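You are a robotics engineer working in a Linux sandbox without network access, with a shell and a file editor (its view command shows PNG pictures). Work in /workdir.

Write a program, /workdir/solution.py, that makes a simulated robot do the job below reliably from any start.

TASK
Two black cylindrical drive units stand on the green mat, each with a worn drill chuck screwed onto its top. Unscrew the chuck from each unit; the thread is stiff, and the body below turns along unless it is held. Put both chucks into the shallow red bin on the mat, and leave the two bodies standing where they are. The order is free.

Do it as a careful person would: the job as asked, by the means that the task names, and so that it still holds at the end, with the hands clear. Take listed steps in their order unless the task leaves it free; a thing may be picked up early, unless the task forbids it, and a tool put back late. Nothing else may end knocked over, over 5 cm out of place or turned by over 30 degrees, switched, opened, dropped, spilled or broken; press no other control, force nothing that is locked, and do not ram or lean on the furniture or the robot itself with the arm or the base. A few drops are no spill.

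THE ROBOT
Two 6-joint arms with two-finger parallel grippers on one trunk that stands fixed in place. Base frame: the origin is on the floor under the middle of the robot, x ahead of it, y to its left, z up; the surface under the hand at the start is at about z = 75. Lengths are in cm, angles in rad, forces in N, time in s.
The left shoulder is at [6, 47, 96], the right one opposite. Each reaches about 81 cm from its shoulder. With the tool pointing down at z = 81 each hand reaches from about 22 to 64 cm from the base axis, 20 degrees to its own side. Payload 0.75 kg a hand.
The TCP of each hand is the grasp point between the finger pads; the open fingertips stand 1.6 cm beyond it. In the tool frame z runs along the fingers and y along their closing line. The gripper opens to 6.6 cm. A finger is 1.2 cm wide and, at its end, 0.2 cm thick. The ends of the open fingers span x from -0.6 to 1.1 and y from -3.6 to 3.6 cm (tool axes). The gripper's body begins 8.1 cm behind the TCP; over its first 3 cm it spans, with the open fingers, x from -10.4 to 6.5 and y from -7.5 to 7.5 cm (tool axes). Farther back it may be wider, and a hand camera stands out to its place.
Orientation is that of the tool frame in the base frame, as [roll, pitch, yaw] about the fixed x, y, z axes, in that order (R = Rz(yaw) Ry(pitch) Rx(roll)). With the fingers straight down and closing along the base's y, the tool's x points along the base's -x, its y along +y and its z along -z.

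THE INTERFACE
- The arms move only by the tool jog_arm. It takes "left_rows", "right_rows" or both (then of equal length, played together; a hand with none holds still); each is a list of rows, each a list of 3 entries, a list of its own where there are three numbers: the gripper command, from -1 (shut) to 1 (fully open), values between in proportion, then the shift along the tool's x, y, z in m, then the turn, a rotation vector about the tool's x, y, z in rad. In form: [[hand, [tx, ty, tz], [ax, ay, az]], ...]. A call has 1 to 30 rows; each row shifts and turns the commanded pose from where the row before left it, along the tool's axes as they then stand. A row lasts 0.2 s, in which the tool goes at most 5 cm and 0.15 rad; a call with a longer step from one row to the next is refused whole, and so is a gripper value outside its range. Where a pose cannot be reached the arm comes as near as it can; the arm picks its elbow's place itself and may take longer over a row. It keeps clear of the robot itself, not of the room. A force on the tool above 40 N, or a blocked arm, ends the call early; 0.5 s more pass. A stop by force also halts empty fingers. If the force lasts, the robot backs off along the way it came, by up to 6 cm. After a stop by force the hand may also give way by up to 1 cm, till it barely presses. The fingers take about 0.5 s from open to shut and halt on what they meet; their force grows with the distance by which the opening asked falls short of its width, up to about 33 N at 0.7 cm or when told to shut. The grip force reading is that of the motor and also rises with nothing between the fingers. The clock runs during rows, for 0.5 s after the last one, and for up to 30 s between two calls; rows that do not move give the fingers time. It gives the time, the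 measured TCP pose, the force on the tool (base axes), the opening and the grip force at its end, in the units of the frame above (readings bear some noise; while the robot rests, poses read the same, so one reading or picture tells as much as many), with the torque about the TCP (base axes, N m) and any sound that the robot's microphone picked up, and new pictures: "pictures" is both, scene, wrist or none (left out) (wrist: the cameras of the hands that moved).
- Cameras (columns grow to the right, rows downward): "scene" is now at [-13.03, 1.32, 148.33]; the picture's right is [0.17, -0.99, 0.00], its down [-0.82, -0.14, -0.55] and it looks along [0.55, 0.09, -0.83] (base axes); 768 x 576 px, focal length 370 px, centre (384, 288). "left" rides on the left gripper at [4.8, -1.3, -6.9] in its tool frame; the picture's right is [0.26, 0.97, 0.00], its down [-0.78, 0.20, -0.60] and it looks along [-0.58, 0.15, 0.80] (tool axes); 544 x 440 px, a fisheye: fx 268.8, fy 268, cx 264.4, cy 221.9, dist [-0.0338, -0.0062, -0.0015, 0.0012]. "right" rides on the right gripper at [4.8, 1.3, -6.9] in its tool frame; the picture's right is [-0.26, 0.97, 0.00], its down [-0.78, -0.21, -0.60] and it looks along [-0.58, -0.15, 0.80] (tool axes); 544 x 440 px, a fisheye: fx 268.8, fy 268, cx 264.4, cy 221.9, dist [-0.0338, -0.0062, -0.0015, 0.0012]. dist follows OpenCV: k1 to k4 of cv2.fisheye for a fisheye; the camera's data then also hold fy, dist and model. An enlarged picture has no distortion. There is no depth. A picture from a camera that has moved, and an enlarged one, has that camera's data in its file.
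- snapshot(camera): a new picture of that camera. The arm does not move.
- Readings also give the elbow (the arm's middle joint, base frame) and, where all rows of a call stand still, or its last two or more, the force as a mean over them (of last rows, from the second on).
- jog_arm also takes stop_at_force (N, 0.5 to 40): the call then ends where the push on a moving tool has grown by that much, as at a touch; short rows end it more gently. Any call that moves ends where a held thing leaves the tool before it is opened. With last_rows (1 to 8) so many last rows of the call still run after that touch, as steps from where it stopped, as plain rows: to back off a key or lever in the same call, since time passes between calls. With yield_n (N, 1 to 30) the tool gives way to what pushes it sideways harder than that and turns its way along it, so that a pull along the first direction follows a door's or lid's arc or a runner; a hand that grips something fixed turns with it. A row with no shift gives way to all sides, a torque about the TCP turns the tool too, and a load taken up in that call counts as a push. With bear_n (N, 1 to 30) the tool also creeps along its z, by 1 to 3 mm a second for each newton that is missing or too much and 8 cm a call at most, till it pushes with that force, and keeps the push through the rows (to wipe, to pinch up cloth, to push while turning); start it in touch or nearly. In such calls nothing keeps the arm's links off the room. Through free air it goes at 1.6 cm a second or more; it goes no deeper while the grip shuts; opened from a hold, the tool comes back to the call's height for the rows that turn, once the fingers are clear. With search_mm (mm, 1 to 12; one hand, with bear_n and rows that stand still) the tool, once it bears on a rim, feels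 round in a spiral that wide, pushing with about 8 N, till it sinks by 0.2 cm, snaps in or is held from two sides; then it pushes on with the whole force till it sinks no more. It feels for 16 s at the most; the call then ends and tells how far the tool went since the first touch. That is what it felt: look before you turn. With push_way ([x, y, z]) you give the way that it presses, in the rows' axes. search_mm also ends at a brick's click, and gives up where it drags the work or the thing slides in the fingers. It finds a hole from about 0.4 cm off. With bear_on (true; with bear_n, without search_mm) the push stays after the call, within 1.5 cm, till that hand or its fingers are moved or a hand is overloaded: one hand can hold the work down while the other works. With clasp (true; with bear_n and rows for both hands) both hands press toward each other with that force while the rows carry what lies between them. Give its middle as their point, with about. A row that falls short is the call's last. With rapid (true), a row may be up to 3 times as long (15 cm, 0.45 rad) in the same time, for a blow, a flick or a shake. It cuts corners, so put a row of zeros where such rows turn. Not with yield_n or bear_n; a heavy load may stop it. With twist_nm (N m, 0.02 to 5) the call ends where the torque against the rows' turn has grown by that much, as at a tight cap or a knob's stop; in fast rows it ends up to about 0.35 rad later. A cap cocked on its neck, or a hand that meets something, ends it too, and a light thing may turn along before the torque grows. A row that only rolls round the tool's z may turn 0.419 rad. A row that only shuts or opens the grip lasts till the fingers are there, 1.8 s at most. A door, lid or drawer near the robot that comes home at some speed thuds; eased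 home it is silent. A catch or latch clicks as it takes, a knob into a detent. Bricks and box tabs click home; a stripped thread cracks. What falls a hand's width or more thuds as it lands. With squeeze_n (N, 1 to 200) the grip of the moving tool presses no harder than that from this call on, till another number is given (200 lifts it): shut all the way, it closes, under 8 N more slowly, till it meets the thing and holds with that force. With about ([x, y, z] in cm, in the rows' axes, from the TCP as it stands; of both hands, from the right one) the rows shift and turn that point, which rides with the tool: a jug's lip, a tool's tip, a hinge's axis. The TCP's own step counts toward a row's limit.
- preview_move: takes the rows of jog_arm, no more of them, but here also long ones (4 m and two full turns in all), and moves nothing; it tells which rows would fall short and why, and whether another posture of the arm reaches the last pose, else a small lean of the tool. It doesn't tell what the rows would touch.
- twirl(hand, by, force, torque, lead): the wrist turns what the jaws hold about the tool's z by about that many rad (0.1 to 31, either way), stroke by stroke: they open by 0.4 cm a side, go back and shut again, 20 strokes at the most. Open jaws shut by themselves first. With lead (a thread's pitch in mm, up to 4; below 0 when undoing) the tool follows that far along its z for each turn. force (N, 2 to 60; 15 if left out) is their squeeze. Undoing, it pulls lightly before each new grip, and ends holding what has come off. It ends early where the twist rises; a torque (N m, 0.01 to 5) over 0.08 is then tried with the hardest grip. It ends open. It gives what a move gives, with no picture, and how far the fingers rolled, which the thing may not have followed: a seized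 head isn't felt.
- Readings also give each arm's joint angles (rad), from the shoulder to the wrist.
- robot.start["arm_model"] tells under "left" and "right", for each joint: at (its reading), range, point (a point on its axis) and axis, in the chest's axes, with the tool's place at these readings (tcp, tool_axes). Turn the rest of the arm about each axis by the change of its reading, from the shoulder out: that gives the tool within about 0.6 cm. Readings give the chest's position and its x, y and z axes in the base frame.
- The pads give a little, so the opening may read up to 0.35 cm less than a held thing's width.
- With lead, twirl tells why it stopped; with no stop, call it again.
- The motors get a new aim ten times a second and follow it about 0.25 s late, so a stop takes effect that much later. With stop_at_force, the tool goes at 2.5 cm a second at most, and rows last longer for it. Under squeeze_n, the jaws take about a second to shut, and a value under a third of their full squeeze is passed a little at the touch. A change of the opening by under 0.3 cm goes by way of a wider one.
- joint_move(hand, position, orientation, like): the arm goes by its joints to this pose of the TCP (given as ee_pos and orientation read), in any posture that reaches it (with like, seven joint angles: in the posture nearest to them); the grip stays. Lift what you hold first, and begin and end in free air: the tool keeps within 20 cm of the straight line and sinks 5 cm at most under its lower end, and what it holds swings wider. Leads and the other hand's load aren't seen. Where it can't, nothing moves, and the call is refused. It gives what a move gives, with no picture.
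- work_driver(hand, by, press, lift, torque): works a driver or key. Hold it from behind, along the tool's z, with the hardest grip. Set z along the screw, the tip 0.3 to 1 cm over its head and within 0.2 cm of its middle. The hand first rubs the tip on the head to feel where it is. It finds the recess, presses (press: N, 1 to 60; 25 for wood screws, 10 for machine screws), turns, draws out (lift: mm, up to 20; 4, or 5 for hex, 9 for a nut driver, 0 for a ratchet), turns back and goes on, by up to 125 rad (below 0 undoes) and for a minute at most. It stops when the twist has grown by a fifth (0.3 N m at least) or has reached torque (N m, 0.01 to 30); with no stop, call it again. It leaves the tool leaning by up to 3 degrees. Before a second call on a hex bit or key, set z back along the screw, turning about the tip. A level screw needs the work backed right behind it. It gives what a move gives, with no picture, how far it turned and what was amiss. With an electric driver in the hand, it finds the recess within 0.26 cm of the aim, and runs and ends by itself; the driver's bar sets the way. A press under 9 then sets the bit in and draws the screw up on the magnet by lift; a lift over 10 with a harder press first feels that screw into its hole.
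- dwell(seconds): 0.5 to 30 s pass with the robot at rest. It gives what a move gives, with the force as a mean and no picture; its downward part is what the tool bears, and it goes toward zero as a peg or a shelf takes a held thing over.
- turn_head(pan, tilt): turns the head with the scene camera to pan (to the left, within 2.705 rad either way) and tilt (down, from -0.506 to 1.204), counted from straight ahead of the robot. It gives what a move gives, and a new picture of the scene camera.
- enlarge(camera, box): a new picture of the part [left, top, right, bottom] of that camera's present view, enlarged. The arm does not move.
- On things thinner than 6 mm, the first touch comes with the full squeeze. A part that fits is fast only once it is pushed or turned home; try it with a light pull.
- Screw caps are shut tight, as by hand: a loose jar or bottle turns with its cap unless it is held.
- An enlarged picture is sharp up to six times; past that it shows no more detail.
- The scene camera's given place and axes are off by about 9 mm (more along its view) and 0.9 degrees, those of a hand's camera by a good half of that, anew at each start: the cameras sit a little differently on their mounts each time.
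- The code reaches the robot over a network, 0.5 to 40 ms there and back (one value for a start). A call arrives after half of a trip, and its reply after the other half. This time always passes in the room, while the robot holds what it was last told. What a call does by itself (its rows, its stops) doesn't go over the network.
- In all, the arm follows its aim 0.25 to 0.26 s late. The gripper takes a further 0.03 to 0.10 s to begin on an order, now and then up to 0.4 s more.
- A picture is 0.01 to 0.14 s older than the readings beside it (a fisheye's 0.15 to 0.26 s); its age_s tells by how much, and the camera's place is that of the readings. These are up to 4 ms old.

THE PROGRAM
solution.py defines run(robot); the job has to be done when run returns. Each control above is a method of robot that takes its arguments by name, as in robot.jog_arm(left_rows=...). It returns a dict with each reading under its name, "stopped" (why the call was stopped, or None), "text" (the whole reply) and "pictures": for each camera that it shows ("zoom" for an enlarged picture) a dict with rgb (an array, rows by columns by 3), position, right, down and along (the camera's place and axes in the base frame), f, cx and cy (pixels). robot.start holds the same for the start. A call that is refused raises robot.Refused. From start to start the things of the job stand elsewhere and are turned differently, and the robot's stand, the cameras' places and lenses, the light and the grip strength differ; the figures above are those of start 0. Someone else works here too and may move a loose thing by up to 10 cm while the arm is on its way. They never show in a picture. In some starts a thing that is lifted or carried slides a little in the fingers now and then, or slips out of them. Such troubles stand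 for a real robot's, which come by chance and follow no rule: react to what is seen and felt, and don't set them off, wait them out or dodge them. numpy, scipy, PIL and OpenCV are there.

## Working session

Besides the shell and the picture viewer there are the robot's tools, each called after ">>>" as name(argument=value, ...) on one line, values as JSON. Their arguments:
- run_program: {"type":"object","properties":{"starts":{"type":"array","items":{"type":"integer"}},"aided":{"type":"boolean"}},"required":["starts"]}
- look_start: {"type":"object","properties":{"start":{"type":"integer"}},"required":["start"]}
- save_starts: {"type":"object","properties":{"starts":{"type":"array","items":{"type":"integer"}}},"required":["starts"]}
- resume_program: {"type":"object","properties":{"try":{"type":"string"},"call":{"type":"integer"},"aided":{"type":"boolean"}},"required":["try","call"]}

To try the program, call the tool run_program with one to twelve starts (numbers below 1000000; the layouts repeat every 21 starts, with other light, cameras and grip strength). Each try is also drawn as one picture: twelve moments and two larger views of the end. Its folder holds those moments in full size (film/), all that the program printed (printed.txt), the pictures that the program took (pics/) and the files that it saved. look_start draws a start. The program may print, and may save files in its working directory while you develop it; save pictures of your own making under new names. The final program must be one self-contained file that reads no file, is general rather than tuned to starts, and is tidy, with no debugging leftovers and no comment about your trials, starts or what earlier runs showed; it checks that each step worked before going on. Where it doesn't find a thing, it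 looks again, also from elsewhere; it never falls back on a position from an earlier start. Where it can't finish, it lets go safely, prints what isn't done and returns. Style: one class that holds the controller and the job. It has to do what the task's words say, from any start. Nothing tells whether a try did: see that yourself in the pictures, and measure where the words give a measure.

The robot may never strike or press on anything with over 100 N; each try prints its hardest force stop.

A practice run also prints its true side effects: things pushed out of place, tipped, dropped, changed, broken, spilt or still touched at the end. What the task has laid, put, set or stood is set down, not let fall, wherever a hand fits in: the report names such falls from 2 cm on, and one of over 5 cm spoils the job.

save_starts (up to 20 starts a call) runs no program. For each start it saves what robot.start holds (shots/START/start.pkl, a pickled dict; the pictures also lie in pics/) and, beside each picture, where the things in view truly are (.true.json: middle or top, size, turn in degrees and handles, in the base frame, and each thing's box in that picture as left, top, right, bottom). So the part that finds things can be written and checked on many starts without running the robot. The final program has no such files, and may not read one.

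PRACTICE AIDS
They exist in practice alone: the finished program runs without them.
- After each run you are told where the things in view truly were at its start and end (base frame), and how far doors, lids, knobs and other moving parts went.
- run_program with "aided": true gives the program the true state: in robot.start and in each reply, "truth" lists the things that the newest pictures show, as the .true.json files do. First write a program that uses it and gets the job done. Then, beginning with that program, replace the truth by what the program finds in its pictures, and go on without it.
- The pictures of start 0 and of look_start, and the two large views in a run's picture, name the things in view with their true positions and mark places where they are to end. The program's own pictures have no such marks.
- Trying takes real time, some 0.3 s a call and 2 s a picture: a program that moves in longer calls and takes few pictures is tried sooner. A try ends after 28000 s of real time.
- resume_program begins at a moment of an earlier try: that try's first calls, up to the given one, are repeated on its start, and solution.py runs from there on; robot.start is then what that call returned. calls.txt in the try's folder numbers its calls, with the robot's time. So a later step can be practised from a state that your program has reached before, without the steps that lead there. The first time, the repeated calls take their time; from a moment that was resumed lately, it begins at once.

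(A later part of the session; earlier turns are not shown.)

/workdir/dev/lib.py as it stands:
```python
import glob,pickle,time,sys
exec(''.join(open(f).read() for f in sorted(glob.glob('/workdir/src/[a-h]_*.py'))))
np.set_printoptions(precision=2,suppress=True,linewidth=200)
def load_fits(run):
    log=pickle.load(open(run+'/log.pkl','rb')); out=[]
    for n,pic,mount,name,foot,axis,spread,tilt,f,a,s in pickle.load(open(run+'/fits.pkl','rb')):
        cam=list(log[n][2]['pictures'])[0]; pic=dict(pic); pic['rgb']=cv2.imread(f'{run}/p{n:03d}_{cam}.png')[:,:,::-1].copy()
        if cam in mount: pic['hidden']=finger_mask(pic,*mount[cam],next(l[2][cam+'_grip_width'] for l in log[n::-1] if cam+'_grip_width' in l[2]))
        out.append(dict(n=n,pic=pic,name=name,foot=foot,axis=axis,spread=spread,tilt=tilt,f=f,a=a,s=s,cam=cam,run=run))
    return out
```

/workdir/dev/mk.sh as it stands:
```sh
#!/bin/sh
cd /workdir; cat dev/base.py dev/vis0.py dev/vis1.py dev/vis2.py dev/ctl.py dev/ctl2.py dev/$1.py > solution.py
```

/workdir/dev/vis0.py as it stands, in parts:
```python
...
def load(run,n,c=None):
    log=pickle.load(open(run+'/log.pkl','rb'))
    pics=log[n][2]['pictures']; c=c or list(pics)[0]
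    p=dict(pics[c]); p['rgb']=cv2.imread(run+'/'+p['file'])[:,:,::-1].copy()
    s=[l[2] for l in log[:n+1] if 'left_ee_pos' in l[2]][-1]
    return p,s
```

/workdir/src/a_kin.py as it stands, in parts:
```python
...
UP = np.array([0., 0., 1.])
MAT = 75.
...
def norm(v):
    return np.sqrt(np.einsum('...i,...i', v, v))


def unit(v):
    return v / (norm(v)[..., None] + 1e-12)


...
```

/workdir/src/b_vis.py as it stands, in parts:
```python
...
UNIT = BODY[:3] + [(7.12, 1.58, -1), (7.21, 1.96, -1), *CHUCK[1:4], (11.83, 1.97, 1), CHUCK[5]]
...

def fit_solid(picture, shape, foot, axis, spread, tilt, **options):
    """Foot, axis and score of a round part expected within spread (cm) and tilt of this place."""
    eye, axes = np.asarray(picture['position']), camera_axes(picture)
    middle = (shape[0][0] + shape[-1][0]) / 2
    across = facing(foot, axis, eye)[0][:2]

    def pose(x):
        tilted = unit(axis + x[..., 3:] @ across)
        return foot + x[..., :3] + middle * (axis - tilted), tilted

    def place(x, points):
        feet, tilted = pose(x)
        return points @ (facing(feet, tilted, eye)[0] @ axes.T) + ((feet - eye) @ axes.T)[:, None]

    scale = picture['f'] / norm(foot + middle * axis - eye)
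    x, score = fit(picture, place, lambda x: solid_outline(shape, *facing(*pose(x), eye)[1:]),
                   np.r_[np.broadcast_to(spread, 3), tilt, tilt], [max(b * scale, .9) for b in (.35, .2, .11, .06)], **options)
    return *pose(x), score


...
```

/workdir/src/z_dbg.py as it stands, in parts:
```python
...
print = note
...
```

View /workdir/pics/g.png

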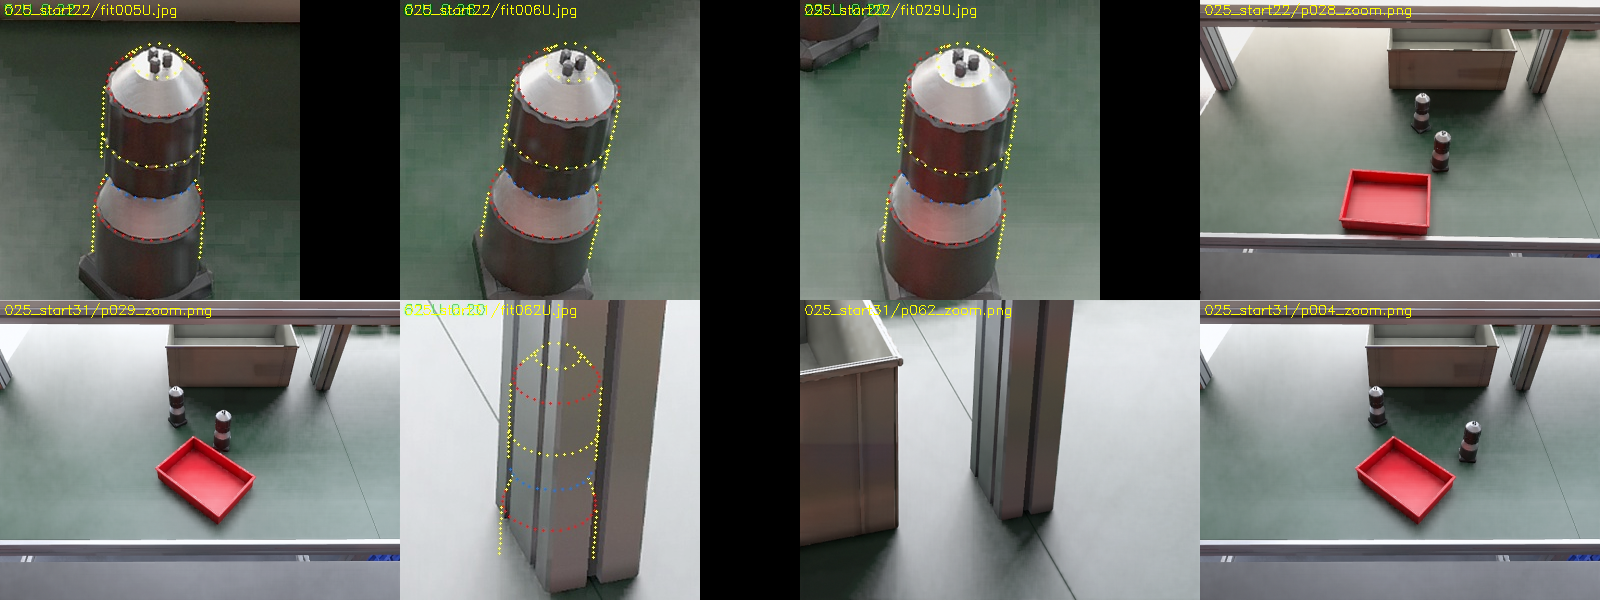

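```bash
cd /workdir; python3 - <<'E'
def sub(f,a,b):
    s=open(f).read(); assert s.count(a)==1,(f,a,s.count(a)); open(f,'w').write(s.replace(a,b))
V='src/b_vis.py'
sub(V,'''def fit_solid(picture, shape, foot, axis, spread, tilt, **options):
    """Foot, axis and score of a round part expected within spread (cm) and tilt of this place."""''','''def fit_solid(picture, shape, foot, axis, spread, tilt, ways=np.eye(3), **options):
    """Foot, axis and score of a round part expected within tilt of this axis, and spread (cm) of this place along three ways."""''')
sub(V,"return foot + x[..., :3] + middle","return foot + x[..., :3] @ ways + middle")
E
cat > dev/t_scale.py <<'E'
exec(open('/workdir/dev/lib.py').read())
k=int(sys.argv[1]); seen=set(); out=[]
runs={int(r.split('start')[1]):r for r in sorted(glob.glob('runs/02[1245]_start*'))}
for st,run in sorted(runs.items())[k::2]:
    log=pickle.load(open(run+'/log.pkl','rb')); fits=[f for f in pickle.load(open(run+'/fits.pkl','rb')) if f[0] in (5,6) and f[3]=='U']
    T=[np.array(t['centre']) for t in log[3][2]['truth']+log[0][2]['truth'] if t['name']=='drive unit']
    for f in fits:
        pic=dict(f[1]); pic['rgb']=cv2.imread(f'{run}/p{f[0]:03d}_zoom.png')[:,:,::-1].copy(); eye=np.array(pic['position']); ray=unit(f[8]+6.5*UP-eye)
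        at,_,s=fit_solid(pic,UNIT,f[8],UP,(1,1,2.5),.001,ways=np.array([[1,0,0],[0,1,0],ray]))
        d=(at[2]-MAT)/ray[2]; t=min(T,key=lambda t:norm((t-at)[:2]))
        along=np.array(log[3][2]['pictures']['scene']['along']); cor=at-along*(at[2]-MAT)/along[2]
        out.append((st,f[10],s,d,*(f[8]-t)[:2],*(cor-t)[:2],*(at-t)[:2]))
pickle.dump(out,open(f'/tmp/s{k}.pkl','wb'))
E
(python3 dev/t_scale.py 0 & python3 dev/t_scale.py 1; wait); python3 - <<'E'
import pickle,numpy as np
np.set_printoptions(precision=2,suppress=True,linewidth=200)
a=np.array(sorted(sum((pickle.load(open(f'/tmp/s{k}.pkl','rb')) for k in (0,1)),[]),key=lambda l:l[0]))
print(a[np.abs(a[:,3])>2.2]); print('min',a.min(0)); print('max',a.max(0)); print('mean',a.mean(0)); print('std',a.std(0)); print('pair diff',(a[::2,3]-a[1::2,3]).std())
E
```

```text
[[ 0.    0.25  0.52  3.18 -0.81  0.11 -0.67 -0.02  1.49 -0.02]
 [ 0.    0.24  0.47  3.41 -0.84 -0.03 -0.73  0.11  1.57  0.11]
 [ 4.    0.3   0.4  -2.72  3.28  2.08  2.96  1.33  1.31  1.33]
 [ 6.    0.35  0.51  2.32 -1.35 -1.18 -1.26 -1.17  0.33 -1.17]
 [12.    0.27  0.47 -2.75  4.45 -0.54  4.05 -1.09  2.38 -1.09]
 [12.    0.26  0.57 -2.92  3.57 -2.17  3.33 -1.74  1.42 -1.74]
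 [14.    0.33  0.47  2.43  0.93  0.61  1.13  0.13  2.71  0.13]
 [18.    0.29  0.47  2.64 -1.91  0.71 -2.01  0.07 -0.19  0.06]
 [18.    0.35  0.43  2.3  -1.44  0.23 -1.39  0.44  0.17  0.44]
 [20.    0.31  0.45  2.49 -0.89 -0.32 -1.04 -0.37  0.76 -0.37]
 [20.    0.28  0.4   3.02 -1.48 -0.46 -1.5   0.09  0.56  0.08]
 [22.    0.22  0.44  4.   -2.66 -0.59 -2.5  -0.87  0.21 -0.87]
 [22.    0.26  0.44  3.76 -2.31 -0.19 -2.59 -0.88  0.08 -0.88]
 [34.    0.35  0.51  2.21 -1.4  -0.79 -1.4  -0.94  0.13 -0.93]
 [38.    0.36  0.45  2.87 -2.   -2.44 -1.94 -1.76 -0.06 -1.76]]
min [ 0.    0.22  0.37 -2.92 -2.66 -2.44 -2.59 -2.01 -1.22 -2.01]
max [40.    0.56  0.57  4.    4.45  2.58  4.05  2.67  4.61  2.67]
mean [16.42  0.4   0.47  0.95  0.45  0.11  0.45  0.08  1.1   0.08]
std [11.17  0.07  0.05  1.5   1.79  1.18  1.78  1.16  1.4   1.16]
pair diff 0.33573715975399965
```

```bash
cd /workdir; ls; wc -l src/*; cat src/mk.sh; ls runs | tail -20
```

```text
__pycache__
dev
pics
runs
shots
solution.py
src
start0
  141 src/a_kin.py
  196 src/b_vis.py
  159 src/b_wsurvey.py
  307 src/c_plan.py
  496 src/d_ctl.py
    4 src/mk.sh
   43 src/x1.py
   46 src/x2.py
    2 src/x3.py
   17 src/x4.py
    4 src/y_run.py
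  109 src/z_dbg.py
 1524 total
#!/bin/sh
cd /workdir/src
if [ "$1" = final ]; then cat [a-h]_*.py y_run.py > ../solution.py; else cat [a-h]_*.py z_dbg.py $1.py > ../solution.py; fi
python3 -m py_compile ../solution.py
022_start18
022_start19
022_start20
022_start3
022_start5
022_start6
022_start7
023_start2
024_start21
024_start26
024_start29
024_start34
024_start35
024_start38
025_start22
025_start23
025_start29
025_start31
025_start34
025_start40
```

```bash
cd /workdir; cat src/a_kin.py src/b_vis.py
```

```text
"""Unscrew the chucks from two drive units, lay them in the red bin and leave the bodies in their places.

Lengths are in cm, angles in rad.  The foot of a part is the point of its axis that would lie on the
mat if it were part of a standing unit.
"""
import cv2
import numpy as np
from scipy.optimize import minimize
from scipy.spatial.transform import Rotation

# ---------------------------------------------------------------- geometry

UP = np.array([0., 0., 1.])
MAT = 75.
NEAR = 1.5          # a body this near to where it stood is in its place


def norm(v):
    return np.sqrt(np.einsum('...i,...i', v, v))


def unit(v):
    return v / (norm(v)[..., None] + 1e-12)


def turn(vector):
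    return Rotation.from_rotvec(vector).as_matrix()


def turn_vector(matrix):
    return Rotation.from_matrix(matrix).as_rotvec()


def about_y(a):
    c, s = np.cos(a), np.sin(a)
    return np.array([[c, 0, s], [0, 1., 0], [-s, 0, c]])


def about_z(a):
    c, s = np.cos(a), np.sin(a)
    return np.array([[c, -s, 0], [s, c, 0], [0, 0, 1.]])


def leaning(axis):
    """The shortest turn that takes the vertical to this axis."""
    return turn(unit(np.cross(UP, axis)) * np.arccos(np.clip(axis[2], -1, 1)))


def pointing(heading, pitch):
    """Tool axes with the fingers toward heading, pitched down, and a level closing line."""
    return about_z(heading) @ about_y(np.pi / 2 + pitch)


def heading_of(v):
    return np.arctan2(v[1], v[0])


def through(stations, step=2., angle=.1):
    """Evenly spaced poses on the straight ways from one pose to the next, without the very first."""
    poses = []
    for (p, R), (P, Q) in zip(stations, stations[1:]):
        v = turn_vector(R.T @ Q)
        shares = np.linspace(0, 1, int(max(norm(P - p) / step, norm(v) / angle)) + 2)[1:, None]
        poses += zip(p + (P - p) * shares, R @ turn(v * shares))
    return poses


def shifted(poses, by):
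    return [(p + by, R) for p, R in poses]


# ---------------------------------------------------------------- the arms

OTHER = {'left': 'right', 'right': 'left'}
SIDE = {'left': -1, 'right': 1}
SHOULDER = {'left': np.array([6., 47., 96.]), 'right': np.array([6., -47., 96.])}
JOINT_SIGN = {'left': np.array([-1., 1, 1, -1, 1, -1]), 'right': np.ones(6)}
UPPER_ARM, BEND, FOREARM, HAND = np.hypot(5.955, 30), np.arctan2(5.955, 30), 30., 19.97
JOINT_MIN = np.array([-3., -1.8, .04, -3., -1.8, -3.])
JOINT_MAX = np.array([3., 1.2, 3.05, 3., 2.15, 3.])
STIFFNESS = np.array([100., 155., 230., 23., 37., 12.])         # N m / rad
FRICTION_BACK = np.array([-.5, -3.9, -2.1, -.28, -.28, -.13])    # N m at which a joint starts to move
FRICTION_ON = np.array([.5, 2.3, 2.1, .28, .28, .13])


def links(hand, q):
    """Elbow, wrist, TCP and tool axes at these joint angles."""
    waist = about_z(q[0])
    elbow = SHOULDER[hand] + (waist @ about_y(q[1] + BEND))[:, 2] * UPPER_ARM
    fore = waist @ about_y(q[1] + q[2])
    wrist = elbow + fore[:, 2] * FOREARM
    R = fore @ about_z(q[3]) @ about_y(q[4]) @ about_z(q[5])
    return elbow, wrist, wrist + HAND * R[:, 2], R


def forward(hand, q):
    return links(hand, q)[2:]


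def jacobian(hand, q, link):
    """Metres per rad that the wrist (link 1) or the TCP (link 2) moves with each joint."""
    return np.array([links(hand, q + d)[link] - links(hand, q)[link] for d in np.eye(6) * 1e-5]) * 1e3


def postures(hand, p, R):
    """The joint angles of both wrist postures for a pose, whatever their limits."""
    w = p - HAND * R[:, 2] - SHOULDER[hand]
    c = (w @ w - UPPER_ARM ** 2 - FOREARM ** 2) / (2 * UPPER_ARM * FOREARM)
    if abs(c) > 1:
        return []
    bend, waist = np.arccos(c), heading_of(w)
    upper = np.arctan2(norm(w[:2]), w[2]) - np.arctan2(FOREARM * np.sin(bend), UPPER_ARM + FOREARM * c)
    M = (about_z(waist) @ about_y(upper + bend)).T @ R
    return [np.array([waist, upper - BEND, bend + BEND, np.arctan2(s * M[1, 2], s * M[0, 2]),
                      s * np.arccos(np.clip(M[2, 2], -1, 1)), np.arctan2(s * M[2, 1], -s * M[2, 0])]) for s in (1, -1)]


def joint_path(hand, poses, q):
    """The joint angles that follow these poses on from q, or None if one is out of reach."""
    path = []
    for pose in poses:
        found = postures(hand, *pose)
        if not found:
            return None
        q = min(found, key=lambda option: np.abs(option - q).sum())
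        path.append(q)


def raised(hand, p, R, height):
    """The pose so much higher to which the shoulder lifts the arm, without folding the elbow against its friction."""
    arm = p - HAND * R[:, 2] - SHOULDER[hand]
    return p - arm + unit(arm + height * UP) * (norm(arm) + .03 * height), R


def strain(path):
    """Above zero where a joint path nears a limit, a straight elbow or a straight wrist."""
    if path is None:
        return np.inf
    return max((JOINT_MIN + .1 - path).max(), (path - JOINT_MAX + .03).max(), .85 - path[:, 2].min(),
               .28 - np.abs(path[:, 4]).min(), np.abs(np.diff(path, axis=0)).max(initial=0) - 1.)
# ---------------------------------------------------------------- pictures

def camera_axes(picture):
    return np.array([picture['right'], picture['down'], picture['along']])


def lens(picture, v):
    """Pixels of points given in the camera's frame."""
    if 'dist' not in picture:
        return [picture['cx'], picture['cy']] + picture['f'] * v[..., :2] / v[..., 2:]
    r = np.hypot(v[..., 0], v[..., 1]) + 1e-9
    t, k = np.arctan2(r, v[..., 2]), picture['dist']
    d = t * np.polyval([*k[::-1], 1], t * t) / r
    return np.stack([picture['cx'] + picture['f'] * d * v[..., 0], picture['cy'] + picture['fy'] * d * v[..., 1]], -1)


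def project(picture, points):
    return lens(picture, (points - np.asarray(picture['position'])) @ camera_axes(picture).T)


def sample(image, at):
    flat = at.reshape(at.shape[0], -1, 2).astype(np.float32)
    return cv2.remap(image, flat, None, cv2.INTER_LINEAR).reshape(at.shape[:-1] + image.shape[2:])


def edge_maps(rgb, blur, hidden):
    """Direction of the edges, with and without sign, scaled by the strongest edge nearby."""
    image = cv2.GaussianBlur(np.log(rgb.astype(np.float32) + 15), (0, 0), blur)
    gx, gy = cv2.Sobel(image, -1, 1, 0) * (blur / 8), cv2.Sobel(image, -1, 0, 1) * (blur / 8)
    xx, yy, xy = (gx * gx).mean(2), (gy * gy).mean(2), (gx * gy).mean(2)
    size = 2 * int(1.5 * blur + .5) + 1
    peak = cv2.dilate(xx + yy, np.ones((size, size), np.uint8)) + .03 ** 2
    maps = np.dstack([(xx - yy) / peak, 2 * xy / peak, gx.mean(2) / np.sqrt(peak), gy.mean(2) / np.sqrt(peak)])
    maps[hidden] = 0
    return maps.astype(np.float32)


def edge_match(maps, at, normal, polarity):
    m, nx, ny = sample(maps, at), normal[..., 0], normal[..., 1]
    plain = m[..., 0] * (nx * nx - ny * ny) + m[..., 1] * 2 * nx * ny
    signed = (m[..., 2] * nx + m[..., 3] * ny) * polarity
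    return np.where(polarity == 0, plain, signed * np.abs(signed))


def fit(picture, place, outline, spread, blurs, tries=4000, seeds=40):
    """The parameters that lay a model's outline on the picture's edges, and how well it lies there.

    place(x, points) gives model points in the camera's frame for each row of x.  outline(x) gives
    the edge points, their tangents, the sign of each edge and some points that must look dark.
    """
    spread = np.asarray(spread, float)
    hidden = picture.get('hidden', np.zeros(picture['rgb'].shape[:2], bool))
    shown = (~hidden).astype(np.float32)
    bright = np.clip((cv2.GaussianBlur(picture['rgb'].astype(np.float32).mean(2), (0, 0), 1.5) - 90) / 60, 0, 1) * shown
    x = np.random.default_rng(0).normal(size=(tries, len(spread))) * spread
    x[0] = 0
    points, tangents, polarity, dark = outline(x[0])

    def contour(x):
        at = lens(picture, place(x, points))
        way = unit(lens(picture, place(x, points + .05 * tangents)) - at)
        return at, way[..., ::-1] * [1, -1]

    def score(x):
        at, normal = contour(x)
        s = edge_match(maps, at, normal, polarity).mean(1) / np.maximum(sample(shown, at).mean(1), .7)
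        if len(dark):
            s -= .6 * sample(bright, lens(picture, place(x, dark))).mean(1)
        return s - .005 * ((x / spread) ** 2).sum(1)

    for level, blur in enumerate(blurs):
        maps = edge_maps(picture['rgb'], blur, hidden)
        if level == 0:
            scores = np.concatenate([score(part) for part in np.array_split(x, 1 + tries // 1500)])
        x = x[np.argsort(-scores)[:600]]
        marks, keep = lens(picture, place(x, points[::10])), [0]
        for i in range(1, len(x)):
            if len(keep) < max(seeds >> level, 2) and np.abs(marks[keep] - marks[i]).mean((1, 2)).min() > .6 * blur:
                keep.append(i)
        x = x[keep]
        if level:
            points, tangents, polarity, dark = outline(x[0])
        steps = np.linspace(-2.5, 2.5, 15) * blur
        for _ in range(4):
            at, normal = contour(x)
            across = normal[:, :, None]
            match = edge_match(maps, at[:, :, None] + steps[:, None] * across, across, polarity[:, None]).clip(0)
            pull = (match * np.exp(-.5 * (steps / (2.5 * blur)) ** 2)) ** 6
            miss = (pull * steps).sum(2) / (pull.sum(2) + 1e-12)
            weight = match.max(2) / (1 + (miss / blur) ** 2) / blur ** 2
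            J = np.stack([((lens(picture, place(x + d, points)) - at) * normal).sum(2) * 100
                          for d in np.diag(spread) / 100], 2)
            JW = (J * weight[..., None]).transpose(0, 2, 1)
            x = x + spread * np.linalg.solve(JW @ J + np.eye(len(spread)),
                                             JW @ miss[..., None] - (x / spread)[..., None])[..., 0]
        scores = score(x)
    return x[np.argmax(scores)], scores.max()


# Edges of a finger, from its jaw's place: the back, the tip, the pad's long side and the window in the pad.
FINGER = np.array([[(1.56, 1.72, -1.9), (.86, .235, 1.6)], [(.86, -.05, 1.6), (-.08, -.05, 1.6)],
                   [(-.08, -.05, 1.6), (-2.4, .58, -4.9)], [(.22, .13, -.3), (-1.58, .63, -5.4)],
                   [(-1.58, .63, -5.44), (1.8, .63, -5.45)], [(.28, .13, -.3), (1.11, .52, -4.25)]])


def fit_mount(picture, place, axes, width):
    """A hand camera's true place and axes in the tool frame, from the fingers that it sees, and their score."""
    edges = np.vstack([(FINGER + [0, width / 2, 0]) * [1, side, 1] for side in (1, -1)])
    points = np.linspace(edges[:, 0], edges[:, 1], 12)[1:-1].reshape(-1, 3)
    model = points, np.tile(unit(edges[:, 1] - edges[:, 0]), (10, 1)), np.zeros(len(points)), []
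    x, score = fit(picture, lambda x, at: (at - place - x[:, None, :3]) @ (axes @ turn(x[:, 3:])).transpose(0, 2, 1),
                   lambda x: model, [.5] * 3 + [.006] * 3, (5, 3, 1.5, 1), tries=3000, seeds=32)
    return place + x[:3], axes @ turn(x[3:]), score


def finger_mask(picture, place, axes, width):
    """The pixels of a hand camera that show its own fingers or lie outside its round view."""
    height, length = picture['rgb'].shape[:2]
    mask = cv2.circle(np.ones((height, length), np.uint8), (length // 2, height // 2), 248, 0, -1)
    corners = np.array([(.9, .25, 1.65), (.9, -.1, 1.65), (-.1, -.1, 1.65), (-.1, .25, 1.65), (2.1, 2.9, -4.2),
                        (3.1, 3.1, -5.4), (3.1, .6, -5.4), (-2.6, .6, -5.4), (-2.6, 3.1, -5.4), (-2, .8, -7), (2.2, .8, -7)])
    for side in (1, -1):
        v = (corners + [0, width / 2, 0]) * [1, side, 1]
        edges = np.linspace(v[:, None], v[None], 5).reshape(-1, 3)
        cv2.fillConvexPoly(mask, cv2.convexHull(lens(picture, (edges - place) @ axes.T).astype(np.int32)), 1)
    return cv2.dilate(mask, np.ones((5, 5), np.uint8)) > 0


# Profiles of the parts: height, radius, and the edge that shows there going upward
# (1 dark to bright, -1 bright to dark, 0 either, None no edge).
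BODY = [(1.8, 2.29, None), (5.05, 2.29, None), (5.15, 2.24, 1), (7.12, 1.58, 0), (7.13, .55, None), (8.2, .55, 0)]
CHUCK = [(7.21, 1.96, 0), (7.4, 2.07, None), (9.19, 2.08, 0), (11.75, 2.08, None), (11.83, 1.97, 0), (13., 1.03, 0)]
UNIT = BODY[:3] + [(7.12, 1.58, -1), (7.21, 1.96, -1), *CHUCK[1:4], (11.83, 1.97, 1), CHUCK[5]]


def solid_outline(shape, out, up):
    """The outline of a round part for an eye at (out, 0, up) in the part's own frame."""
    h, r = np.array([ring[:2] for ring in shape]).T
    edges = []
    for i in range(len(h) - 1):
        c = (r[i] + (r[i + 1] - r[i]) / (h[i + 1] - h[i]) * (up - h[i])) / out
        if abs(c) < 1 and h[i + 1] - h[i] > .5:
            for a in (np.arccos(c), -np.arccos(c)):
                p, q = (np.array([r[k] * np.cos(a), r[k] * np.sin(a), h[k]]) for k in (i, i + 1))
                edges += [(at, unit(q - p), 0) for at in np.linspace(p, q, int((h[i + 1] - h[i]) * 3) + 3)[1:-1]]
    for z, radius, sign in shape:
        if sign is not None:
            edges += [([radius * np.cos(a), radius * np.sin(a), z], [-np.sin(a), np.cos(a), 0], sign)
                      for a in np.linspace(-np.pi, np.pi, int(radius * 16), endpoint=False)]
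    points, tangents, polarity = (np.array(column) for column in zip(*edges))
    dark = np.array([[np.interp(z, h, r) * np.cos(a), np.interp(z, h, r) * np.sin(a), z]
                     for z in (2.5, 3.5, 4.5, 8, 10, 11) if h[0] < z < h[-1] for a in (-.9, -.45, 0, .45, .9)])

    def visible(at):
        way = at[:, None] + np.geomspace(.3, 14, 24)[:, None] * unit([out, 0, up] - at)[:, None]
        return (norm(way[..., :2]) > np.interp(way[..., 2], h, r, -1, -1) - .05).all(1)

    seen = visible(points)
    return points[seen], tangents[seen], polarity[seen], dark[visible(dark)]


def facing(foot, axis, eye):
    """A part's frame with x toward the eye, and how far out and up the eye is in it."""
    up = ((eye - foot) * axis).sum(-1, keepdims=True)
    out = eye - foot - up * axis
    return np.stack([unit(out), np.cross(axis, unit(out)), axis], -2), norm(out), up[..., 0]


def fit_solid(picture, shape, foot, axis, spread, tilt, ways=np.eye(3), **options):
    """Foot, axis and score of a round part expected within tilt of this axis, and spread (cm) of this place along three ways."""
    eye, axes = np.asarray(picture['position']), camera_axes(picture)
    middle = (shape[0][0] + shape[-1][0]) / 2
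    across = facing(foot, axis, eye)[0][:2]

    def pose(x):
        tilted = unit(axis + x[..., 3:] @ across)
        return foot + x[..., :3] @ ways + middle * (axis - tilted), tilted

    def place(x, points):
        feet, tilted = pose(x)
        return points @ (facing(feet, tilted, eye)[0] @ axes.T) + ((feet - eye) @ axes.T)[:, None]

    scale = picture['f'] / norm(foot + middle * axis - eye)
    x, score = fit(picture, place, lambda x: solid_outline(shape, *facing(*pose(x), eye)[1:]),
                   np.r_[np.broadcast_to(spread, 3), tilt, tilt], [max(b * scale, .9) for b in (.35, .2, .11, .06)], **options)
    return *pose(x), score


def fit_part(picture, part, foot, axis, spread, tilt, **options):
    """Like fit_solid.  A loose chuck's foot is on the mat under its middle, and it has an axis of its own."""
    if part['shape'] is not CHUCK:
        return fit_solid(picture, part['shape'], foot, axis, spread, tilt, **options)
    middle, height = (CHUCK[0][0] + CHUCK[-1][0]) / 2, 2.9 if part['along'][2] > .7 else 2.1
    dimmed = dict(picture, rgb=.6 * picture['rgb'])         # its sides shine when it lies
    at, along, score = fit_solid(dimmed, CHUCK, foot + height * UP - middle * part['along'], part['along'], spread, .15, **options)
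    return at + middle * along - height * UP, UP, score
```

```bash
cd /workdir; cat src/b_wsurvey.py
```

```text
# ---------------------------------------------------------------- the scene camera's view of the mat

BIN_HALF = np.array([10., 7., 2.25])
BIN_FLOOR = .6
SHELF = 108.5, 114.5        # underside and top of the shelf over the back of the mat
BIN_CORNERS = np.array([(x, y, z) for z in (2, 0) for x, y in ((1, 1), (-1, 1), (-1, -1), (1, -1))]) * BIN_HALF


def lattice(xs, ys, z=MAT):
    return np.stack(np.meshgrid(xs, ys, [z], indexing='ij'), -1)[:, :, 0]


MAP_STEP = .4
MAP = lattice(np.arange(22, 86, MAP_STEP), np.arange(-52, 52, MAP_STEP))


def on_level(picture, pixels, z):
    """Where the rays of these pixels meet the height z."""
    rays = np.c_[(np.reshape(pixels, (-1, 2)) - [picture['cx'], picture['cy']]) / picture['f'], np.ones(np.size(pixels) // 2)]
    rays = rays @ camera_axes(picture)
    return picture['position'] + rays * (z - picture['position'][2]) / rays[:, 2:]


def filled(picture, pixels):
    """A mask of the convex hull of these pixels."""
    hull = cv2.convexHull(np.ascontiguousarray(16 * pixels, np.int32))
    return cv2.fillConvexPoly(np.zeros(picture['rgb'].shape[:2], np.uint8), hull, 1, shift=4) > 0


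def silhouette(picture, points):
    return filled(picture, project(picture, points.reshape(-1, 3)))


def bin_corners(tray, wider=0.):
    return (BIN_CORNERS + wider * np.sign(BIN_CORNERS) * [1, 1, 0]) @ about_z(tray['yaw']).T + tray['at']


def behind(picture, parts, wider=0.):
    """The pixels that show these parts."""
    mask = np.zeros(picture['rgb'].shape[:2], bool)
    ring = np.array([about_z(a)[0] for a in np.arange(12) * np.pi / 6])
    for part in parts:
        rings = [ring * (r + wider) + h * UP for h, r in ((0, 3.), (part['shape'][-1][0] + wider, 1.8))]
        mask |= silhouette(picture, part['foot'] + np.array(rings))
    return mask


def covered(picture, tray, parts, wider=0.):
    """The pixels that show the bin or these parts."""
    return silhouette(picture, bin_corners(tray, wider)) | behind(picture, parts, wider)


def redness(picture):
    r, g, b = cv2.GaussianBlur(picture['rgb'].astype(np.float32), (0, 0), 1).transpose(2, 0, 1)
    return (r > 1.45 * np.maximum(g, b) + 12) & (g < 1.35 * b + 14)


def main_patches(mask):
    """Columns and rows of a mask's pixels, without its specks and small patches."""
    _, label, stats, _ = cv2.connectedComponentsWithStats(cv2.morphologyEx(mask.astype(np.uint8), cv2.MORPH_OPEN, np.ones((5, 5))))
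    return np.argwhere((stats[:, 4] > .1 * stats[1:, 4].sum())[label] & (label > 0))[:, ::-1]


def from_above(picture):
    """A hand camera's picture as a plain camera in its place would take it, looking straight down."""
    view = dict(position=picture['position'], right=[0., -1, 0], down=[-1., 0, 0], along=-UP, f=100., cx=200., cy=200.)
    pixels = np.dstack(np.meshgrid(np.arange(400.), np.arange(400.)))
    at = project(picture, on_level(view, pixels, MAT).reshape(400, 400, 3))
    return dict(view, rgb=sample(picture['rgb'], at), hidden=sample((~picture['hidden']).astype(np.float32), at) < 1)


def fit_bin(picture, red, tray, rise):
    """The bin near this one, and some rise higher or lower, that best covers the red; and the share that it misses."""
    shown = ~picture.get('hidden', np.zeros_like(red))

    def moved(x):
        return dict(at=tray['at'] + x[:3] * [1, 1, rise], yaw=tray['yaw'] + x[3] / 10)

    def mismatch(x):
        model = silhouette(picture, bin_corners(moved(x))) & shown
        return (model ^ red & shown).sum() / ((model | red & shown).sum() + 1) + .005 * x[2] ** 2

    x = np.zeros(4)
    for size in (2, .7):
        x = minimize(mismatch, x, method='Nelder-Mead', options=dict(initial_simplex=x + size * np.eye(5, 4), xatol=.03)).x
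    return moved(x), mismatch(x)


def find_bin(picture):
    """The bin as the red patch of its size and shape, or None."""
    red = cv2.morphologyEx(redness(picture).astype(np.uint8), cv2.MORPH_CLOSE, np.ones((7, 7), np.uint8))
    found = [(None, .3)]
    for contour in cv2.findContours(red, cv2.RETR_EXTERNAL, cv2.CHAIN_APPROX_SIMPLE)[0]:
        hull = cv2.convexHull(contour)
        flat = on_level(picture, hull, MAT + BIN_HALF[2])[:, :2].astype(np.float32)
        centre, (length, width), angle = cv2.minAreaRect(flat)
        if 200 < cv2.contourArea(flat) < 600 and centre[0] < 70 and abs(centre[1]) < 55:
            guess = dict(at=np.r_[centre, MAT], yaw=np.radians(angle + 90 * (width > length)))
            found.append(fit_bin(picture, filled(picture, hull), guess, 0))
    return min(found, key=lambda option: option[1])[0]


def bin_contents(picture, tray):
    """Points in the bin's own frame that cover what lies in it, one for each square of the map."""
    inside = silhouette(picture, bin_corners(tray, -.8)[:4])
    dark = cv2.morphologyEx((inside & ~redness(picture)).astype(np.uint8), cv2.MORPH_OPEN, np.ones((5, 5), np.uint8))
    points = MAP + (BIN_FLOOR + 2.4) * UP
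    return (points[sample(dark, project(picture, points)) > 0] - tray['at']) @ about_z(tray['yaw'])


def open_mat(picture, known, homes):
    """A function that tells how far a place is inside the mat, which ends at the table's bright rim."""
    def cells(points):
        return (points - MAP[0, 0])[..., 1::-1] / MAP_STEP

    at = project(picture, MAP)
    light = cv2.GaussianBlur(np.log(sample(picture['rgb'], at).mean(2) + 15), (0, 0), .8)
    ridge = (cv2.morphologyEx(light, cv2.MORPH_TOPHAT, np.ones((9, 9))) > .25) & (sample(known.astype(np.uint8), at) == 0)
    _, label, stats, _ = cv2.connectedComponentsWithStats(cv2.dilate(ridge.astype(np.uint8), np.ones((3, 3), np.uint8)))
    rim = ((stats[:, 2:4].max(1) * MAP_STEP > 20)[label] & (label > 0)).astype(np.uint8)
    beyond = MAP[..., 0] > max(69, homes[:, 0].max() + 6)
    for share in np.linspace(0, 1, 120):
        beyond |= sample(rim, cells(homes.mean(0) + share * (MAP - homes.mean(0)))) > 0
    distance = cv2.distanceTransform(np.pad(~beyond[1:-1, 1:-1], 1).astype(np.uint8), cv2.DIST_L2, 5) * MAP_STEP
    return lambda feet: sample(distance, cells(feet))


def find_shelf(picture):
    """An x that is safely short of the shelf's front edge, where its white top ends."""
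    xs = np.arange(44, 84, .4)
    light = np.log(sample(picture['rgb'], project(picture, lattice(xs, np.arange(-22, 14.), SHELF[1]))).mean(2) + 15)
    step = np.convolve(np.median(light, 1), np.repeat([1, -1], 10), 'valid')
    return xs[10 + step[:60].argmax()] - 2.5


def unlike_mat(rgb, hidden, size):
    """From 0 to 1, how clearly each pixel is less green or much darker than the mat round it."""
    def lack(image):
        image = image.clip(0, 255).astype(np.uint8)
        return cv2.medianBlur(np.where(hidden, np.uint8(np.median(image[~hidden])), image), size) - image.astype(np.float32)

    r, g, _ = np.log(cv2.GaussianBlur(rgb.astype(np.float32) + 10, (0, 0), size / 130)).transpose(2, 0, 1)
    return np.maximum(lack(128 + 400 * (g - r)) - 6, lack(70 * (g - 2)) - 35).clip(0, 16) / 16


def odd_map(picture, tray, parts):
    """A map of what is on the mat besides the bin and these parts."""
    at = project(picture, MAP + 2.5 * UP)
    shown = sample((~covered(picture, tray, parts, .4)).astype(np.uint8), at) > 0
    return unlike_mat(sample(picture['rgb'], at), ~shown, 41) * shown


def new_spots(odd, before, mat):
    """The places on the mat where something of a chuck's size has turned up, the plainest first."""
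    new = cv2.GaussianBlur((odd - cv2.dilate(before, np.ones((3, 3)))).clip(0) * (mat(MAP) > 0), (0, 0), 3)
    peaks = (new == cv2.dilate(new, np.ones((15, 15)))) & (new > .55)
    return MAP[peaks][np.argsort(-new[peaks])]
```

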